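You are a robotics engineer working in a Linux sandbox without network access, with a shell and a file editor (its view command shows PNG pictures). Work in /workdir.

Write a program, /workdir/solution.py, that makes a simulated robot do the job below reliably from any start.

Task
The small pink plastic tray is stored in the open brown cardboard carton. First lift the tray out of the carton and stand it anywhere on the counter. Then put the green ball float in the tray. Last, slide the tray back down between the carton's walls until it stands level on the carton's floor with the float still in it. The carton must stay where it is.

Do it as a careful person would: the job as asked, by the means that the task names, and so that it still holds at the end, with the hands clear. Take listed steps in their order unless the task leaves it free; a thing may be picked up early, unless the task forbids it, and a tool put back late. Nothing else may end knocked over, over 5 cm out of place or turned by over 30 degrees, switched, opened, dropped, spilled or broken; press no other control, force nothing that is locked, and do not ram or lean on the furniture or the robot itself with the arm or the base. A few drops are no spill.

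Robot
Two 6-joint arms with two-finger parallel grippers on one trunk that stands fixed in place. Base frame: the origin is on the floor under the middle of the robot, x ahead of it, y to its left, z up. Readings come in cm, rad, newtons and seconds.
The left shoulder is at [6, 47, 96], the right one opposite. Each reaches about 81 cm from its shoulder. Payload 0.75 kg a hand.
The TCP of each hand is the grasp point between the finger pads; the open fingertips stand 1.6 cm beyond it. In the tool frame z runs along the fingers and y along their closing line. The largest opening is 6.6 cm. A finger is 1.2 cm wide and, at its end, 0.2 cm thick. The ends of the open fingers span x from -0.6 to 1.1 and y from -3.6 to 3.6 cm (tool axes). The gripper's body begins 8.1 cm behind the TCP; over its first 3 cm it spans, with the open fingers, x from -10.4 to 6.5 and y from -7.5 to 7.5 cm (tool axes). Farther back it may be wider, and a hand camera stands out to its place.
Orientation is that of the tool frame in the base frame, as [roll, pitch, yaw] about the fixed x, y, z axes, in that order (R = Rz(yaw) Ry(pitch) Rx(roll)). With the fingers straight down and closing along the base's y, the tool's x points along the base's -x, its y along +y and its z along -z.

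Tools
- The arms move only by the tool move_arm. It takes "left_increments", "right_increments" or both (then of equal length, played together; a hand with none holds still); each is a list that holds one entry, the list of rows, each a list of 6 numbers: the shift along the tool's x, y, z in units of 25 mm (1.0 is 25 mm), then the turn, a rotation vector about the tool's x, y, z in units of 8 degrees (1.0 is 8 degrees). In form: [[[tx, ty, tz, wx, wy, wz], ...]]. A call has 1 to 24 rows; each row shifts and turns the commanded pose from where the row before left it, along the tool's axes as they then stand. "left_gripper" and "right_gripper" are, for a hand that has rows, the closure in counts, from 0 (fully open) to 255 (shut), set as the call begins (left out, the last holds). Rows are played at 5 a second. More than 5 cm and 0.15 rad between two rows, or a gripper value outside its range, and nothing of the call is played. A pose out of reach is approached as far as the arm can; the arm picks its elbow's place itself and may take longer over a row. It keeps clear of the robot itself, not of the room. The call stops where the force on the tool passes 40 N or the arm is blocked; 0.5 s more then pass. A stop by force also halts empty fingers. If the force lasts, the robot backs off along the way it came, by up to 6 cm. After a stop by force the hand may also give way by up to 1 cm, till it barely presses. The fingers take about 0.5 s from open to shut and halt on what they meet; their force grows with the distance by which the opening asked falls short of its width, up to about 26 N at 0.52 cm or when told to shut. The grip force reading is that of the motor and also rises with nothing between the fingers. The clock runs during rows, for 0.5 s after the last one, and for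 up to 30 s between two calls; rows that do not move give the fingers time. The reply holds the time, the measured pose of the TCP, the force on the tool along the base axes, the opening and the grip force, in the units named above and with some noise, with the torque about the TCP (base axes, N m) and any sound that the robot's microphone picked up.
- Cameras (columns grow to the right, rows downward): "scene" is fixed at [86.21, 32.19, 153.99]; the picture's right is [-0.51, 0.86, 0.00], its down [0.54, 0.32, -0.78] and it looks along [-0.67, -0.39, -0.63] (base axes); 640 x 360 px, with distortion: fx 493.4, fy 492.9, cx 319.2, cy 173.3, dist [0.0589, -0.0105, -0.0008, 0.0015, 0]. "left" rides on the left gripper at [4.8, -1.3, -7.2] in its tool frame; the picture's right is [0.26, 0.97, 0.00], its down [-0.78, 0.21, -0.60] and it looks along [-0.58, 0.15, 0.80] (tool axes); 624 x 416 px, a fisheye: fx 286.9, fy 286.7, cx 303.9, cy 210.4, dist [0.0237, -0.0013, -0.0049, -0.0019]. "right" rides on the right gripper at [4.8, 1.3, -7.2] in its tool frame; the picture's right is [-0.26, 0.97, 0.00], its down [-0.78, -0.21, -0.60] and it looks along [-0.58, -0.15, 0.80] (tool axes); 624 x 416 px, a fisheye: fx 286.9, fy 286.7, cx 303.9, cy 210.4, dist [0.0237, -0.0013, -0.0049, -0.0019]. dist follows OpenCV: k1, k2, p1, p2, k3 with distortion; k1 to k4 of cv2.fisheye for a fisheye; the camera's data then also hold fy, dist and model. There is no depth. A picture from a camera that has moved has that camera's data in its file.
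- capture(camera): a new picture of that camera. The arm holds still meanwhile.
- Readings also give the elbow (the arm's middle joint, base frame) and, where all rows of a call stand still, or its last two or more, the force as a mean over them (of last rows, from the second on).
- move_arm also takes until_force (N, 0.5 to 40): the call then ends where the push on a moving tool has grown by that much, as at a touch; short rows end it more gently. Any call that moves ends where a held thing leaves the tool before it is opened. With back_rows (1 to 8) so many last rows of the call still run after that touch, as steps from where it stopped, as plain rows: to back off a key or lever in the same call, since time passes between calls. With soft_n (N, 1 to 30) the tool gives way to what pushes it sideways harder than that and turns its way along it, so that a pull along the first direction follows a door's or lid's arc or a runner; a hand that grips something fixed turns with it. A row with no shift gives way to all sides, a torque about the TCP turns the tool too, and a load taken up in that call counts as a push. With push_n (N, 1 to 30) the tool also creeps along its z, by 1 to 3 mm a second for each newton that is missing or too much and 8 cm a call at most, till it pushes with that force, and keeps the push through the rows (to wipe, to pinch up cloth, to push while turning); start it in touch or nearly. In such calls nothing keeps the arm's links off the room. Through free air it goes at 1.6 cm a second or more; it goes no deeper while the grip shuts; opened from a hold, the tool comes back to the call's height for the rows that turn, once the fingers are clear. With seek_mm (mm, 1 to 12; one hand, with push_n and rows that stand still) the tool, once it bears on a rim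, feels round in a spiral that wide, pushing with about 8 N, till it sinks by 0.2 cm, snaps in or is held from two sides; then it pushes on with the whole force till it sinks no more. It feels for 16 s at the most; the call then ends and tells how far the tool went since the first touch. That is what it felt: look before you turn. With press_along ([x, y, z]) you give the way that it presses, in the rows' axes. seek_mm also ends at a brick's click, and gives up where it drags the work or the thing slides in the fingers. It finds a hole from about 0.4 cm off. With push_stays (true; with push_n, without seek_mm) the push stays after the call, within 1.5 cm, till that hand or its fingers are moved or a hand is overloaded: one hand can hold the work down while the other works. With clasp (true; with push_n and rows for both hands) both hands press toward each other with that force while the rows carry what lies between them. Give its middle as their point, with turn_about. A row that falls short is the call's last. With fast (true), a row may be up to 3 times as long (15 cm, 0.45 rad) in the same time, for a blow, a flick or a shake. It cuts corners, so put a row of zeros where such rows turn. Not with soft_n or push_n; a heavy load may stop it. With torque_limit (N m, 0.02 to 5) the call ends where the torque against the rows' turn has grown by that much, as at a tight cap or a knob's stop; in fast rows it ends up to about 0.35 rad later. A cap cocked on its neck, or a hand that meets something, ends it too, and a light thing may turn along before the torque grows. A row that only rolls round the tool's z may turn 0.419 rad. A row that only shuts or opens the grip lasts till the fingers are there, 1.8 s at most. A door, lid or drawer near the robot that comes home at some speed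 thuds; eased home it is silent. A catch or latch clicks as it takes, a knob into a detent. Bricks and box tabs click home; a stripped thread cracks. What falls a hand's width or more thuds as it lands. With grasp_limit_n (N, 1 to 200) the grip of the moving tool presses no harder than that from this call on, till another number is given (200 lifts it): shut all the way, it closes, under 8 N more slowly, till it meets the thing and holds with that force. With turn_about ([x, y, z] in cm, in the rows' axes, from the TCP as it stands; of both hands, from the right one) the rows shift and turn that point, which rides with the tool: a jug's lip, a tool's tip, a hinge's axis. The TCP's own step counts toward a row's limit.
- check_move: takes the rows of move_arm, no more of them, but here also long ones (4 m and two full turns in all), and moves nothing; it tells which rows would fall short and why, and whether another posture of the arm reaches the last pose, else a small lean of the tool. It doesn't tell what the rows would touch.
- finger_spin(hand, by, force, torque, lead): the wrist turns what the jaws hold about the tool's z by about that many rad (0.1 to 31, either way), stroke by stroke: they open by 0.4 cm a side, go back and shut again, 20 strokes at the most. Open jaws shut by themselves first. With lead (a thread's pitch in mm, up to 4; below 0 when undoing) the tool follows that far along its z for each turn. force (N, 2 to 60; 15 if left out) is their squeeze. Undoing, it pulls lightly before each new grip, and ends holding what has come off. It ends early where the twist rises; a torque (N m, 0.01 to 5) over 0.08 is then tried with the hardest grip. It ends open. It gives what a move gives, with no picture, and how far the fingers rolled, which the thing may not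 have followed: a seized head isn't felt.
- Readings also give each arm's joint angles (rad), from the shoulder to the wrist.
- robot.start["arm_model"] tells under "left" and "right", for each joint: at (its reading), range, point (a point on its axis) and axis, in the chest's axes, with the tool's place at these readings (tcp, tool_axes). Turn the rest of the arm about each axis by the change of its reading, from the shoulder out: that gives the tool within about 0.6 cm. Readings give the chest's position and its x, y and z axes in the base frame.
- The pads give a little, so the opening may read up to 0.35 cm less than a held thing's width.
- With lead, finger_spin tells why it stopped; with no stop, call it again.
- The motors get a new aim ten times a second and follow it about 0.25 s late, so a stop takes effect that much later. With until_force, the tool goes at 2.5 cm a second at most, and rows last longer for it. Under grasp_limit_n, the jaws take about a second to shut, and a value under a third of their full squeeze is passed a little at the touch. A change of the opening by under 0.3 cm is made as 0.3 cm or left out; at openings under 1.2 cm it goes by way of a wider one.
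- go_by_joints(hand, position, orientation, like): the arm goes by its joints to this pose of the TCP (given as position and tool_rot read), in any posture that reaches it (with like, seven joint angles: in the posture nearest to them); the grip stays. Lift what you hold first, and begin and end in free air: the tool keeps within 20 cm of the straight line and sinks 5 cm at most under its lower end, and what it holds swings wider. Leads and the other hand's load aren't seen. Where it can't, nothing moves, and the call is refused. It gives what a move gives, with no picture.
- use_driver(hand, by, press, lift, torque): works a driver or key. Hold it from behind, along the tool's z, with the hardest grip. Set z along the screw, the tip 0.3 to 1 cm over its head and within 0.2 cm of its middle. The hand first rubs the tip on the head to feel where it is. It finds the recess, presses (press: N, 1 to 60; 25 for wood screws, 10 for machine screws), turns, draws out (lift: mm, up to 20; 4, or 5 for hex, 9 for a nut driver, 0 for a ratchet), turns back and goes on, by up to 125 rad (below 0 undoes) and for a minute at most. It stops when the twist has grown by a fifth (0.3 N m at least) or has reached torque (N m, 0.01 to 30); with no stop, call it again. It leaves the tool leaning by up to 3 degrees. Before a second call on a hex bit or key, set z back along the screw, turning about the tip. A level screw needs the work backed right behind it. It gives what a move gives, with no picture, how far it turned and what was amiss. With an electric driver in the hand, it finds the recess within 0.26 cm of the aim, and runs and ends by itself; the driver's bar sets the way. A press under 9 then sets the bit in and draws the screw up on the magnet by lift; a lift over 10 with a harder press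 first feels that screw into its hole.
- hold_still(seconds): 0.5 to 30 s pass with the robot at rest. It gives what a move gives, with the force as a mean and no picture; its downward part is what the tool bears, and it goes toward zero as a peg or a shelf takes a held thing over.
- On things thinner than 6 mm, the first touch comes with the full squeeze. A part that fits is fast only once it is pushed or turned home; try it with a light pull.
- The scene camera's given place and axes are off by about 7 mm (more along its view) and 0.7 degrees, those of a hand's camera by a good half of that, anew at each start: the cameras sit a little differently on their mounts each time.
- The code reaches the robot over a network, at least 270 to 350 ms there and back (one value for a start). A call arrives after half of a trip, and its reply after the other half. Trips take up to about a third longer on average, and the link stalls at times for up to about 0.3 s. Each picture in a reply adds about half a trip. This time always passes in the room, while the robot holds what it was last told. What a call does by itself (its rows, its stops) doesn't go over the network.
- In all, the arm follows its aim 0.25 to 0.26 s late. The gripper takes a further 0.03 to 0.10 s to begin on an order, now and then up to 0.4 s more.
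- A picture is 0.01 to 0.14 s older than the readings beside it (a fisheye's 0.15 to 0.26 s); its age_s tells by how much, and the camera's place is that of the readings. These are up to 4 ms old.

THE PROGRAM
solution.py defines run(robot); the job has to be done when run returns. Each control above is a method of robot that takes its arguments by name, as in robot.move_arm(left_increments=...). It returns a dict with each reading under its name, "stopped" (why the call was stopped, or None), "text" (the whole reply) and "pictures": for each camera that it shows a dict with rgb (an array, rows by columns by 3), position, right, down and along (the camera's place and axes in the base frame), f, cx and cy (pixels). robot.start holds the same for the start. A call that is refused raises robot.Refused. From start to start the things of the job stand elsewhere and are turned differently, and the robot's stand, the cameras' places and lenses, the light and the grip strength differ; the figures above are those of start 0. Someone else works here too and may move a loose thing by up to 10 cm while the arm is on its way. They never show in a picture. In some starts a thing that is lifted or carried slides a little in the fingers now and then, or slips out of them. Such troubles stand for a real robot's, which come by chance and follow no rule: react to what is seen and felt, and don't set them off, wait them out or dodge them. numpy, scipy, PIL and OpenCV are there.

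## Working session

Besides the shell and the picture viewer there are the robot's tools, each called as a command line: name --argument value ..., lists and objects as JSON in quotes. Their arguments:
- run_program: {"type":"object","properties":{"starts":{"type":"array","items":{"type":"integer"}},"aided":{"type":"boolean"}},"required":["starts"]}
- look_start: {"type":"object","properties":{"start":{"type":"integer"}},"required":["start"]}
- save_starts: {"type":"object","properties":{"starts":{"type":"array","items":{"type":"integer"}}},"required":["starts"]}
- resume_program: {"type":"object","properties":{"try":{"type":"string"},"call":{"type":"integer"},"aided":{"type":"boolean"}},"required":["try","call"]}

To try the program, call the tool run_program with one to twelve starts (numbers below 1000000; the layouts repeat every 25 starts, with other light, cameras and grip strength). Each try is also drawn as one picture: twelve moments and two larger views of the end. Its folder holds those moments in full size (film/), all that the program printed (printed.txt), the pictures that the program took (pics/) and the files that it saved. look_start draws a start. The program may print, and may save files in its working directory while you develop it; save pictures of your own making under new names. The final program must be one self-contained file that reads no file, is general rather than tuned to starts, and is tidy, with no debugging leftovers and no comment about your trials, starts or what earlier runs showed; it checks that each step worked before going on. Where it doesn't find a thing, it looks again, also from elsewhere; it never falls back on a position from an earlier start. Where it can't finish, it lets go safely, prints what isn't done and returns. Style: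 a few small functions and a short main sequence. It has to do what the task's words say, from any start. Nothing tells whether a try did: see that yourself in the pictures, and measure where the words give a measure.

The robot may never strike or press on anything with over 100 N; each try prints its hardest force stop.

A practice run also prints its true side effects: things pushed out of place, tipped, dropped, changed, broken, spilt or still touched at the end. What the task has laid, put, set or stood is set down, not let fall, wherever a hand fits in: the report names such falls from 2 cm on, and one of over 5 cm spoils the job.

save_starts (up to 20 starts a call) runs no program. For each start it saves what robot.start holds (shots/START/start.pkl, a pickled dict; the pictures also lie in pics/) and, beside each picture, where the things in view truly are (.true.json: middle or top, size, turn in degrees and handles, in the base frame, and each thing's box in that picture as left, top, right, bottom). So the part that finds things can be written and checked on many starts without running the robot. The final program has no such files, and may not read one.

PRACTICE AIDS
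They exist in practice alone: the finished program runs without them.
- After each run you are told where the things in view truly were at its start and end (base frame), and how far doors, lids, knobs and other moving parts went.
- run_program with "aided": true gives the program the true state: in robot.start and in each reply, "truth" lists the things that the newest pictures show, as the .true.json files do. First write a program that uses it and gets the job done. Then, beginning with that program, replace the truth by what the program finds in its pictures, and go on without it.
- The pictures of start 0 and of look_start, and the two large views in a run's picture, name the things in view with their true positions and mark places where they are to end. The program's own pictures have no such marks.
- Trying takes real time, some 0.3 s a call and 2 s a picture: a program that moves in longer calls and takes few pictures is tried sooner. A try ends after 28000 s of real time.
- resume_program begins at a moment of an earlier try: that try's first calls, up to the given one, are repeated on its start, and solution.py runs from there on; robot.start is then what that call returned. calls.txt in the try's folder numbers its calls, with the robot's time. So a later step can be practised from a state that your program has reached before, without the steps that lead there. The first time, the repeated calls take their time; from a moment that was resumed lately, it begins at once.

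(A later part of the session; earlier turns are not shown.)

```bash
cd /workdir/dev; ls -la; cat p1.py
```

```text
total 104
drwxr-xr-x 2 agent agent  4096 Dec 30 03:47 .
drwxr-xr-x 7 agent agent  4096 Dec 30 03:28 ..
-rw-r--r-- 1 agent agent 12567 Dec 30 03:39 base.py
-rw-r--r-- 1 agent agent 12567 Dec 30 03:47 base_old.py
-rw-r--r-- 1 agent agent  3705 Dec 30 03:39 exp1.py
-rw-r--r-- 1 agent agent  2055 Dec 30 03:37 fit1.py
-rw-r--r-- 1 agent agent  1688 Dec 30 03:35 geo.py
-rw-r--r-- 1 agent agent  1385 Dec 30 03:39 harness.py
-rw-r--r-- 1 agent agent  1417 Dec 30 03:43 lag.py
-rw-r--r-- 1 agent agent   431 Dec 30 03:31 layouts.py
-rw-r--r-- 1 agent agent  2652 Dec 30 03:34 mount.py
-rw-r--r-- 1 agent agent  1527 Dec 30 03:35 mount2.py
-rw-r--r-- 1 agent agent 10244 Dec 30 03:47 p1.py
-rw-r--r-- 1 agent agent  2154 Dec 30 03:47 p2.py
-rw-r--r-- 1 agent agent  2331 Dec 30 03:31 search.py
-rw-r--r-- 1 agent agent  3554 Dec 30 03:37 see.py
-rw-r--r-- 1 agent agent  1598 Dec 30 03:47 t_scene.py
-rw-r--r-- 1 agent agent   940 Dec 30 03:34 util.py
"""Lift the tray out of the carton, put the ball float in it, and put it back.

Lengths are in cm. A pose is a 4 x 4 matrix in the base frame. The joint
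readings miss the true hand by degrees, so every picture of a hand camera is
used to fit the hand and the things together, by their outlines.
"""
import itertools

import cv2
import numpy as np
from numpy.linalg import inv, norm
from scipy.ndimage import gaussian_filter1d, map_coordinates
from scipy.spatial import ConvexHull
from scipy.spatial.transform import Rotation


# ---------------------------------------------------------------- geometry

def frame(position=(0, 0, 0), rotation=np.eye(3)):
    pose = np.eye(4)
    pose[:3, :3], pose[:3, 3] = rotation, position
    return pose


def turn(axes, degrees):
    return Rotation.from_euler(axes, degrees, degrees=True).as_matrix()


def rotvec(rotation):
    return Rotation.from_matrix(rotation).as_rotvec()


def place(pose, points):
    return np.asarray(points) @ pose[:3, :3].T + pose[:3, 3]


def nudge(pose, step):
    """The pose shifted by step[:3] and turned about its origin by step[3:]."""
    return frame(pose[:3, 3] + step[:3], cv2.Rodrigues(np.array(step[3:], float))[0] @ pose[:3, :3])


def raised(pose, height):
    return frame([0, 0, height]) @ pose


def heading(pose):
    return np.degrees(np.arctan2(pose[1, 0], pose[0, 0]))


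def tilt(pose):
    return np.degrees(np.arccos(pose[2, 2].clip(-1, 1)))


def step_between(a, b):
    return np.r_[b[:3, 3] - a[:3, 3], rotvec(b[:3, :3] @ a[:3, :3].T)]


def leaning(azimuth, lean):
    """Fingers down, leaning toward the azimuth, and closing level across it."""
    return turn("yz", [180 - lean, azimuth])


def box(xs, ys, zs):
    return np.array(list(itertools.product(xs, ys, zs)), float)


def walls(x, y, height, thickness):
    return [part for s in (-1, 1) for part in (box([s * (x - thickness), s * x], [-y, y], [0, height]),
                                               box([-x, x], [s * (y - thickness), s * y], [0, height]))]


# ------------------------------------------------------------------ shapes
# Each shape is a list of convex parts. The tray's and the carton's origin is
# the middle of the underside, with y along the length.

SEARCH_HEIGHT = 92.0
CARTON_HEIGHT, CARTON_FLOOR = 5.5, 0.4
TRAY_RIM, TRAY_FLOOR = 2.75, 0.2
DIVIDER_Y, DIVIDER_TOP = 4.33, 3.6
BALL_RADIUS = 2.1
FULL_OPENING = 6.6

_CORNER = [(2.43 + 0.6 * np.cos(a), 5.93 + 0.6 * np.sin(a)) for a in np.radians([0, 30, 60, 90])]
_SPHERE = np.vstack([turn("yz", [a, b])[:, 2] for a in range(3, 180, 6) for b in range(a, a + 360, 12)])
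SHAPES = {
    "carton": [box([-5.75, 5.75], [-8, 8], [0, CARTON_HEIGHT])],
    "tray": [np.vstack([box([inset - x, x - inset], [inset - y, y - inset], [z])
                        for x, y in _CORNER for z, inset in ((0, 0.2), (TRAY_RIM, 0))]),
             box([-2.8, 2.8], [DIVIDER_Y - 0.2, DIVIDER_Y + 0.2], [1, DIVIDER_TOP])],
    "ball": [BALL_RADIUS * _SPHERE],
}
WALLS = {"carton": walls(5.75, 8, CARTON_HEIGHT, 0.3),
         "tray": walls(3, 6.5, TRAY_RIM, 0.2) + SHAPES["tray"][1:],
         "ball": [1.05 * BALL_RADIUS * _SPHERE[::11]]}
CARTON_SHADE = box([-5, 5], [-7.5, 7.5], [0, 2.4])
FINGER_TIP = np.vstack([box([-0.2, 0.77], [0, 0.25], [1.57]),
                        [[1.86, 2.46, -3.7], [2.0, 0.5, -3.7], [-2.09, 0.52, -3.7], [-1.5, 2.4, -3.7]]])
FINGER_ROOT = np.vstack([box([-2.3, 2.0], [0.3, 2.5], [-3.2]), box([-2.6, 3.1], [0.3, 2.5], [-4.4, -7])])


def finger_pair(part, opening):
    return [(part + [0, opening / 2, 0]) * [1, side, 1] for side in (-1, 1)]


def skeleton(part, count=7):
    """Points on the lines between a part's corners."""
    return np.unique(np.vstack([np.linspace(a, b, count) for a, b in itertools.combinations(part, 2)]).round(2), axis=0)


# ------------------------------------------------------------------ seeing

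class View:
    """A picture, its lens, and how strongly each pixel has each thing's colour."""

    def __init__(self, picture):
        self.lens = picture
        axes = np.column_stack([picture[k] for k in ("right", "down", "along")])
        self.pose = frame(picture["position"], Rotation.from_matrix(axes).as_matrix())
        rgb = picture["rgb"].astype(np.float32)
        top = rgb.max(2)
        grey = rgb[(top > 70) & (top < 250) & (rgb.min(2) > 0.72 * top)]
        self.rgb = rgb / np.median(grey / grey.mean(1, keepdims=True), 0)
        r, g, b = self.rgb.transpose(2, 0, 1)
        self.colour = {"tray": ((r + b) / 2 - g).clip(0), "carton": (np.minimum(r, g) - b).clip(0),
                       "ball": (g - np.maximum(r, b)).clip(0), "fingers": -40 * np.log(self.rgb.mean(2) + 60)}

    def project(self, camera, points):
        p, k = place(inv(camera), points), self.lens["dist"]
        if self.lens["model"] == "fisheye":
            off_axis = norm(p[:, :2], axis=1, keepdims=True) + 1e-9
            angle = np.arctan2(off_axis, p[:, 2:]).clip(0, 1.5)
            xy = p[:, :2] / off_axis * angle * np.polyval([*k[::-1], 1], angle ** 2)
        else:
            xy = (p[:, :2] / p[:, 2:].clip(1)).clip(-1.5, 1.5)
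            r2 = (xy ** 2).sum(1, keepdims=True)
            xy = (xy * (np.polyval([k[4], k[1], k[0], 1], r2) + 2 * (xy @ k[[3, 2]])[:, None])
                  + r2 * k[[3, 2]])
        return xy * [self.lens["f"], self.lens["fy"]] + [self.lens["cx"], self.lens["cy"]]

    def covers(self, pixels):
        inside = ((pixels > 3) & (pixels < np.array(self.rgb.shape[1::-1]) - 4)).all(1)
        if self.lens["model"] == "fisheye":
            inside &= norm(pixels - [self.lens["cx"], self.lens["cy"]], axis=1) < 1.04 * self.lens["f"]
        return inside


def sample(image, pixels):
    return map_coordinates(image, [pixels[..., 1], pixels[..., 0]], order=1, mode="nearest")


def hidden(eye, points, part, margin, depth=1.0):
    """Which sight lines meet the convex part, up to depth times their length."""
    planes = ConvexHull(part).equations
    start, slope = planes[:, :3] @ eye + planes[:, 3] - margin, (points - eye) @ planes[:, :3].T
    t = -start / np.where(abs(slope) < 1e-9, 1e-9, slope)
    return np.where(slope < 0, t, 0).max(1, initial=0) < np.where(slope >= 0, t, depth).min(1, initial=depth)


def outline(eye, part):
    """Points along a convex part's outline as seen from eye, with tangents and outward normals."""
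    corners = np.vstack([eye, part])
    hull = ConvexHull(corners)
    found = [np.empty((0, 9))]
    for facet, plane in zip(hull.simplices, hull.equations):
        if 0 in facet:
            a, b = corners[facet[facet > 0]]
            count = int(np.ceil(80 * norm((a - eye) / norm(a - eye) - (b - eye) / norm(b - eye))))
            found += [np.r_[a + (b - a) * (i + 0.5) / count, b - a, plane[:3]] for i in range(count)]
    return np.hsplit(np.vstack(found), 3)


def find_edges(view, camera, name, parts, blockers, reach):
    """Visible outline points, their normals in the picture, and where the colour ends along these."""
    eye, found = camera[:3, 3], []
    for part in parts:
        points, tangents, normals = outline(eye, part)
        keep = view.covers(view.project(camera, points))
        for other in parts:
            if other is not part:
                keep &= ~hidden(eye, points, other, 0.03, depth=9)
        for blocker in blockers:
            keep &= ~hidden(eye, points, blocker, 0.15)
        found.append(np.hstack([points, tangents, normals])[keep])
    points, tangents, normals = np.hsplit(np.vstack(found), 3)
    pixels = view.project(camera, points)
    across = (view.project(camera, points + 1e-3 * tangents) - pixels) @ [[0, 1], [-1, 0]]
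    across *= (across * (view.project(camera, points + 1e-2 * normals) - pixels)).sum(1, keepdims=True)
    across /= norm(across, axis=1, keepdims=True) + 1e-30
    steps = np.arange(-reach - 2, reach + 2.1, 0.5)
    profile = sample(view.colour[name], pixels[:, None] + steps[:, None] * across[:, None])
    fall = -2 * gaussian_filter1d(profile, 2, order=1, mode="nearest")
    best = fall[:, 4:-4].argmax(1) + 4
    before, peak, after = (fall[np.arange(len(best)), best + i] for i in (-1, 0, 1))
    shift = steps[best] + 0.25 * np.clip((after - before) / (2 * peak - before - after + 1e-9), -1, 1)
    return points, across, pixels + shift[:, None] * across, peak > 2.5


def fit(view, mount, poses, slack, shapes, blockers, reaches):
    """Moves the poses until the shapes' outlines lie on the picture's edges.

    poses["rig"] carries the camera at mount. slack tells how far each of a
    pose's six freedoms is expected to be off; blockers(name, poses) lists
    what may hide a thing. Returns the poses and, for each shape, how many
    outline points match and how many should be in sight.
    """
    names = list(slack)
    spread = np.concatenate([slack[n] for n in names])

    def posed(x):
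        return {**poses, **{n: nudge(poses[n], s) for n, s in zip(names, (x * spread).reshape(-1, 6))}}

    def misses(x):
        now = posed(x)
        return [((view.project(now["rig"] @ mount, place(now[n], points)) - edge) * across).sum(1)
                for n, (points, across, edge, _) in edges.items()]

    x = np.zeros(len(spread))
    for reach in reaches:
        now, edges = posed(x), {}
        for name, parts in shapes.items():
            parts = [place(now[name], part) for part in parts]
            points, *rest = find_edges(view, now["rig"] @ mount, name, parts, blockers(name, now), reach)
            edges[name] = place(inv(now[name]), points), *rest
        strong = np.concatenate([e[3] for e in edges.values()])
        miss = np.concatenate(misses(x))
        slope = np.array([np.concatenate(misses(x + 1e-3 * e)) - miss if s else 0 * miss
                          for e, s in zip(np.eye(len(x)), spread)]).T / 1e-3
        step = np.zeros(len(x))
        for scale in reach * np.array([1, 0.5, 0.25, 0.25]):
            weighted = slope.T * strong / (1 + ((miss + slope @ step) / scale) ** 2) ** 2 / max(1, reach / 5) ** 2
            step = -np.linalg.solve(weighted @ slope + np.eye(len(x)), weighted @ miss + x)
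        x += step
    return posed(x), {n: (int(((abs(m) < 1.5) & edges[n][3]).sum()), len(m)) for n, m in zip(edges, misses(x))}
```

```bash
cd /workdir/dev; cat p2.py; echo -------; cat t_scene.py; echo ------; cat harness.py; echo -----; cat layouts.py; echo ----; cat util.py
```

```text
def good(count):
    matched, expected = count
    return matched >= max(18, 0.6 * expected)


def colour_blobs(view, camera, name, height):
    """Middles of the patches of a thing's colour, laid out on a level plane."""
    grid = box(np.arange(15, 90, 0.4), np.arange(-70, 70, 0.4), [height])
    pixels = view.project(camera, grid)
    colour = view.colour[name] + (view.colour["tray"] if name == "carton" else 0)
    mask = view.covers(pixels) & (sample(colour / (view.rgb.max(2) + 20), pixels) > COLOUR_SHARE[name])
    mask = cv2.morphologyEx(mask.reshape(-1, 350).astype(np.uint8), cv2.MORPH_CLOSE, np.ones((3, 3)))
    count, labels = cv2.connectedComponents(mask)
    patches = [grid[labels.ravel() == i] for i in range(1, count)]
    footprint = np.ptp(SHAPES[name][0], axis=0)[:2].prod() / 0.4 ** 2
    return [(p.min(0) + p.max(0)) / 2 for p in patches if 0.15 * footprint < len(p) < 4 * footprint]


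def divider_evidence(view, camera, tray):
    """How clearly a bright ridge runs where this pose has the divider's top."""
    lines = box(np.linspace(-2, 2, 15), DIVIDER_Y + np.arange(-0.8, 0.81, 0.1), [DIVIDER_TOP])
    pixels = view.project(camera, place(tray, lines))
    profile = np.median(np.log(sample(view.rgb[..., 0], pixels) + 20).reshape(15, -1), axis=0)
    return (profile[5:-5] - np.maximum(profile[:-10], profile[10:])).max() * view.covers(pixels).all()


def counter_edge(view, camera, carton):
    """The first long straight edge between the carton and the robot, as a frame with x onto the counter."""
    depths, scores = np.arange(-2.5, -26, -0.2), []
    lines = [frame(carton[:3, 3], turn("z", angle)) for angle in range(-12, 13)]
    for line in lines:
        pixels = view.project(camera, place(line, box(depths, np.arange(-24, 25), [0])))
        rgb = np.stack([sample(view.rgb[..., c], pixels) for c in range(3)], -1).reshape(len(depths), -1, 3)
        change = gaussian_filter1d(np.log(rgb + 20), 1, axis=0, order=1)
        change[~view.covers(pixels).reshape(len(depths), -1)] = 0
        scores.append(np.quantile(abs(change).max(2), 0.4, axis=1))
    scores = np.array(scores)
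    return scores, depths


-------
import sys,pickle,json,time
exec(open('p1.py').read()); COLOUR_SHARE={"carton":.1,"tray":.15,"ball":.25}; exec(open('p2.py').read())
from layouts import layouts
from util import *
np.set_printoptions(precision=2,suppress=True,linewidth=200)
LY=layouts()
for i in range(30):
    s=pickle.load(open(f'../shots/{i}/start.pkl','rb')); v=View(s['pictures']['scene']); E,c,b=LY[i%25]; P={'rig':v.pose}; out=[]; t=time.time()
    for name,h in(('carton',2.75),('tray',2.5),('ball',2.1)):
        R=[]
        B=colour_blobs(v,v.pose,name,92+h)
        for m in B:
            for yaw in ((0,) if name=='ball' else (20,65,110,155)):
                def blockers(n,now): return [place(now[o],w) for o in now if o not in(n,'rig') for w in WALLS[o]]+([place(now['carton'],CARTON_SHADE)] if n=='tray' else [])
                sl={'carton':[2,2,1,0,0,.3],'tray':[2,2,.5,.02,.02,.3],'ball':[2,2,.5,0,0,0]}[name]
                p,seen=fit(v,np.eye(4),{**P,name:frame(m-[0,0,h*(name!='ball')],turn('z',yaw))},{name:sl},{name:SHAPES[name]},blockers,(16,12,8,5,3,3))
                R.append((good(seen[name]),seen[name],p[name]))
        R.sort(key=lambda r:r[:2],reverse=True); p=R[0][2]; P[name]=p
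        out.append(f"{name} nb{len(B)} ok{sum(r[0] for r in R)} {R[0][1]} {p[:3,3]-[*(b if name=='ball' else c),{'carton':92,'tray':92.4,'ball':94.1}[name]]} {(heading(p)+90)%180-90:.1f}")
    T=P['tray']; T=T if abs(heading(T))<90 else T@frame([0,0,0],turn('z',180))
    print(i,*out,'div %.2f %.2f'%(divider_evidence(v,v.pose,T),divider_evidence(v,v.pose,T@frame([0,0,0],turn('z',180)))),round(time.time()-t,1))
------


# ---- development harness
import pickle as _pk, time as _tm, traceback as _tb
np.set_printoptions(precision=2, suppress=True, linewidth=200)
_LOG, _FITS, _TRUTH = [], [], {}
class _Spy:
    def __init__(s, r): s.r, s.start, s.Refused = r, r.start, r.Refused; s.note(r.start)
    def note(s, rep):
        for t in rep.get('truth') or []:
            _TRUTH[{'pink desk tray': 'tray', 'ball float': 'ball', 'open line carton': 'carton'}.get(t['name'], t['name'])] = t
    def __getattr__(s, n):
        def call(**k):
            rep = getattr(s.r, n)(**k); s.note(rep)
            _LOG.append((n, k, {a: b for a, b in rep.items() if a != 'pictures'}))
            if rep.get('stopped'): print('  [%d] STOPPED' % len(_LOG), rep['stopped'])
            extra = [l for l in rep['text'].split('\n') if not l.startswith(('time', 'left', 'right', 'chest', 'taken'))]
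            if extra: print('  [%d] TEXT' % len(_LOG), extra)
            return rep
        return call
_fit, _run = fit, run
def _png(pic): return {**pic, 'rgb': cv2.imencode('.png', np.ascontiguousarray(pic['rgb']))[1]}
def run(robot):
    t0 = _tm.process_time()
    try: _run(_Spy(robot))
    except Exception: print(_tb.format_exc())
    print('cpu', round(_tm.process_time() - t0, 1))
    _pk.dump(dict(start={k: v for k, v in robot.start.items() if k != 'pictures'}, log=_LOG, fits=_FITS), open('log.pkl', 'wb'))
-----
import json
def layouts():
    out=[]
    for i in range(25):
        T={}
        for c in ('scene','left','right'):
            for t in json.load(open(f'/workdir/shots/{i}/pics/000_{c}.true.json'))['things']: T.setdefault(t['name'],t)
        E=T['glass counter']['top'][0]-44 if 'glass counter' in T else {7:32.5,4:32.5}[i]
        out.append((E,T['pink desk tray']['centre'][:2],T['ball float']['centre'][:2]))
    return out
----
import pickle, numpy as np, cv2
from PIL import Image, ImageDraw
def crop(rgb,x0,y0,x1,y1,k,gamma=1,pts=()):
    rgb=(255*(rgb/255.)**gamma).astype(np.uint8)
    im=Image.fromarray(rgb).crop((x0,y0,x1,y1)).resize((int((x1-x0)*k),int((y1-y0)*k)),Image.BICUBIC)
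    d=ImageDraw.Draw(im)
    for x in range((x0//20+1)*20,x1,20): d.line([((x-x0+.5)*k,0),((x-x0+.5)*k,8)],fill='red'); d.text(((x-x0)*k,10),str(x),fill='red')
    for y in range((y0//20+1)*20,y1,20): d.line([(0,(y-y0+.5)*k),(8,(y-y0+.5)*k)],fill='red'); d.text((10,(y-y0)*k),str(y),fill='red')
    for P,col in pts:
        for u,v in P:
            x,y=(u-x0+.5)*k,(v-y0+.5)*k; d.rectangle([x-.6,y-.6,x+.6,y+.6],fill=col)
    return im
def montage(ims,cols,path='/tmp/a.png'):
    w=max(i.width for i in ims);h=max(i.height for i in ims)
    M=Image.new('RGB',(w*cols,h*((len(ims)+cols-1)//cols)))
    for j,i in enumerate(ims): M.paste(i,(j%cols*w,j//cols*h))
    M.save(path)
```

```bash
cd /workdir/dev; grep -n "class Hand" base.py; sed -n '/class Hand/,$p' base.py; echo ------; cat exp1.py; echo -----; cat lag.py
```

```text
218:class Hand:
class Hand:
    """One arm: its readings, what the pictures told about their error, and its moves."""

    def __init__(self, robot, side):
        self.robot, self.side, self.reply = robot, side, robot.start
        self.offset, self.twist = np.zeros(3), np.eye(3)
        self.read_mount = inv(self.read) @ View(robot.start["pictures"][side]).pose
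        self.mount = self.read_mount
        points = np.array(robot.start["arm_model"][side]["point"])
        self.shoulder = points[1] + robot.start["chest position"]
        self.span = norm(points[3] - points[1]) + norm(points[5] - points[3])
        self.length = norm(robot.start["arm_model"][side]["tcp"] - points[5])

    @property
    def read(self):
        angles = Rotation.from_euler("xyz", self.reply[self.side + "_tool_rot"])
        return frame(self.reply[self.side + "_position"], angles.as_matrix())

    @property
    def opening(self):
        return self.reply[self.side + "_grip_width"]

    @property
    def pose(self):
        return self.corrected(self.read)

    def corrected(self, read):
        return frame(read[:3, 3] + self.offset, read[:3, :3] @ self.twist)

    def learn(self, read, true):
        self.offset, self.twist = true[:3, 3] - read[:3, 3], read[:3, :3].T @ true[:3, :3]

    def calibrate(self, view):
        """Finds the camera's true place on the hand from the fingers' outlines."""
        poses, seen = fit(view, np.eye(4), {"rig": self.mount, "fingers": np.eye(4)},
                          {"rig": [0.4] * 3 + [0.007] * 3}, {"fingers": finger_pair(FINGER_TIP, self.opening)},
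                          lambda *_: finger_pair(FINGER_ROOT, self.opening), (35, 20, 10, 5, 3, 3))
        self.mount = poses["rig"]
        return seen["fingers"]

    def play(self, rows, **options):
        self.reply = self.robot.move_arm(**{self.side + "_increments": [rows]}, **options)

    def grip(self, opening, **options):
        counts = int(round(255 * (1 - opening / FULL_OPENING)))
        self.play([[0] * 6] * 4, **{self.side + "_gripper": counts}, **options)

    def move(self, goal, stride=2.0, **options):
        """One straight move to the goal."""
        here = self.read
        step = np.r_[goal[:3, 3] - self.offset - here[:3, 3], rotvec(goal[:3, :3] @ self.twist.T @ here[:3, :3].T)]
        count = int(np.clip(np.ceil(max(norm(step[:3]) / stride, norm(step[3:]) / 0.08)), 1, 24))
        path = [nudge(here, step * i / count) for i in range(count + 1)]
        legs = [inv(a) @ b for a, b in zip(path, path[1:])]
        self.play([[*(leg[:3, 3] / 2.5), *(np.degrees(rotvec(leg[:3, :3])) / 8)] for leg in legs], **options)

    def settle(self, goal, within=0.2, **options):
        """Moves to the goal and works off what the joints' friction leaves."""
        for _ in range(4):
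            self.move(goal, **options)
            if norm(self.pose[:3, 3] - goal[:3, 3]) < within:
                break
------

def look(hand, things, slack):
    view = View(hand.robot.capture(camera=hand.side)["pictures"][hand.side])
    read = view.pose @ inv(hand.read_mount)
    def blockers(name, now):
        b = [place(now["rig"], f) for p in (FINGER_TIP, FINGER_ROOT) for f in finger_pair(p, hand.opening)]
        if name != "carton": b += [place(now["carton"], w) for w in CARTON_WALLS]
        if name == "tray": b += [place(now["carton"], box([-5, 5], [-7.5, 7.5], [0, 2.4]))]
        if name != "tray": b += [place(now["tray"], p) for p in SHAPES["tray"]]
        return b
    poses, seen = fit(view, hand.mount, {**things, "rig": hand.corrected(read)}, {"rig": [.7] * 3 + [.06] * 3, **slack}, {n: SHAPES[n] for n in slack}, blockers, (40, 25, 12, 6, 3, 3))
    hand.learn(read, poses.pop("rig")); things.update(poses)
    print(len(_LOG), hand.side, seen, 'off', hand.offset, np.degrees(rotvec(hand.twist)))
    for n in slack:
        if n != 'carton': print('     ', n, place(things[n], [0, 0, 1.8 if n == 'tray' else 0]), np.degrees(rotvec(things[n][:3, :3])), 'true', [_TRUTH[n][k] for k in ('centre', 'yaw', 'tilt')])

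def run(robot):
    L, R = Hand(robot, "left"), Hand(robot, "right")
    for h in (L, R): print(h.calibrate(View(robot.start["pictures"][h.side])), h.mount[:3, 3] - h.read_mount[:3, 3])
    T = {"carton": frame(np.array(_TRUTH["carton"]["centre"]) - [0, 0, 2.7]), "tray": frame(np.array(_TRUTH["tray"]["centre"]) - [0, 0, 1.8]), "ball": frame(_TRUTH["ball"]["centre"])}
    still = {"carton": [0] * 6, "tray": [1, 1, 0, 0, 0, .05]}
    L.settle(frame(T["carton"][:3, 3] + [-8, 1, 14], leaning(0, 15)), 1); look(L, T, still)
    G = frame([0, DIVIDER_Y, 1.9], leaning(0, 25)) @ frame([-.29, 0, -1.57])
    L.grip(2.0)
    for d in (6, 3):
        L.settle(T["tray"] @ G @ frame([0, 0, -d])); look(L, T, still)
    L.move(T["tray"] @ G @ frame([0, 0, -1.5]), 1); L.settle(T["tray"] @ G, stride=.7); look(L, T, still)
    L.grip(0); print('grip', L.opening, L.reply['left_grasp_force'])
    free = {"carton": [0] * 6, "tray": [1, 1, 1, .1, .1, .1]}
    look(L, T, free); rel = inv(L.pose) @ T["tray"]; P0 = L.pose
    def held(p, **k):
        nonlocal rel
        L.settle(p, .3, **k); T["tray"] = L.pose @ rel; look(L, T, free); rel = inv(L.pose) @ T["tray"]; d = G @ rel; print('      inhand', d[:3, 3], np.degrees(rotvec(d[:3, :3])), L.opening)
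    held(raised(P0, 2), stride=1); held(raised(P0, 7), stride=1.5); held(frame([0, 21, 7]) @ P0); held(frame([0, 21, 2]) @ P0); held(frame([0, 21, -.4]) @ P0, stride=.7)
    L.grip(2); look(L, T, free); L.move(raised(L.pose, 8))
    R.settle(frame(T["ball"][:3, 3] + [-7, -7, 9], leaning(45, 25)), 1); look(R, T, {"carton": [0] * 6})
    T["ball"] = frame(_TRUTH["ball"]["centre"]); bs = {"carton": [0] * 6, "ball": [2, 2, .3, 0, 0, 0]}
    B = frame([0, 0, 0], leaning(45, 35)) @ frame([-.29, 0, -.6])
    for d in (7, 3):
        look(R, T, bs); T["ball"] = frame(_TRUTH["ball"]["centre"]) if norm(T["ball"][:3, 3] - _TRUTH["ball"]["centre"]) > 1.5 else T["ball"]
        R.settle(T["ball"] @ B @ frame([0, 0, -d]))
    look(R, T, bs); R.settle(T["ball"] @ B, stride=1); look(R, T, bs)
    R.grip(0, grasp_limit_n=15); print('grip', R.opening, R.reply['right_grasp_force']); bs["ball"] = [2, 2, 2, 0, 0, 0]; look(R, T, bs); P0 = R.pose; rel = inv(P0) @ T["ball"]
    for d in ([0, 0, 3], [-3, -12, 3], [-3, -12, 2.5]):
        R.settle(frame(d) @ P0, .3); T["ball"] = R.pose @ rel; look(R, T, bs); print('      inhand', (inv(R.pose) @ T["ball"])[:3, 3], R.opening)
    R.grip(6.6)
    for i in range(3):
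        robot.capture(camera="scene"); print('ball', _TRUTH['ball']['centre']); robot.hold_still(seconds=1.5)
    R.move(raised(R.pose, 8))
-----
import pickle,sys,numpy as np
from base import *
np.set_printoptions(precision=2,suppress=True,linewidth=200)
def fk(m,q):
    T=np.eye(4)
    for a,p,d in zip(np.array(m['axis']),np.array(m['point']),np.array(q)-m['at']):
        R=Rotation.from_rotvec(a*d).as_matrix(); T=T@frame(p-R@p,R)
    return frame([0,0,96])@T@frame(m['tcp'],Rotation.from_matrix(np.array(m['tool_axes']).T).as_matrix())
def ik(m,T,q):
    q=np.array(q,float)
    for _ in range(20):
        def e(q): F=fk(m,q); return np.r_[F[:3,3]-T[:3,3],20*rotvec(F[:3,:3]@T[:3,:3].T)]
        r=e(q);J=np.array([(e(q+1e-5*d)-r)/1e-5 for d in np.eye(7)]).T; q-=np.linalg.solve(J.T@J+1e-1*np.eye(7),J.T@r)
    return q
if __name__=='__main__':
  D=pickle.load(open(sys.argv[1]+'/log.pkl','rb')); s=D['start']; h=sys.argv[2]; m=s['arm_model'][h]
  rd=lambda r: frame(r[h+'_position'],Rotation.from_euler('xyz',r[h+'_tool_rot']).as_matrix())
  C=frame(s[h+'_position'],leaning(0,0)); qp=np.array(s[h+'_joint angles']); qcp=qp
  for i,(n,k,r) in enumerate(D['log']):
    if h+'_increments' in k:
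        for row in k[h+'_increments'][0]: C=C@frame(np.array(row[:3])*2.5,Rotation.from_rotvec(np.radians(np.array(row[3:])*8)).as_matrix())
        q=np.array(r[h+'_joint angles']); qc=ik(m,C,q); J=[0,1,3,4,5,6]
        print(i+1,'lagxyz',(C-rd(r))[:3,3],'dcmd',np.degrees(qc-qcp)[J].round(1),'lag',np.degrees(qc-q)[J].round(1),'F',r[h+'_force']); qp=q;qcp=qc
```

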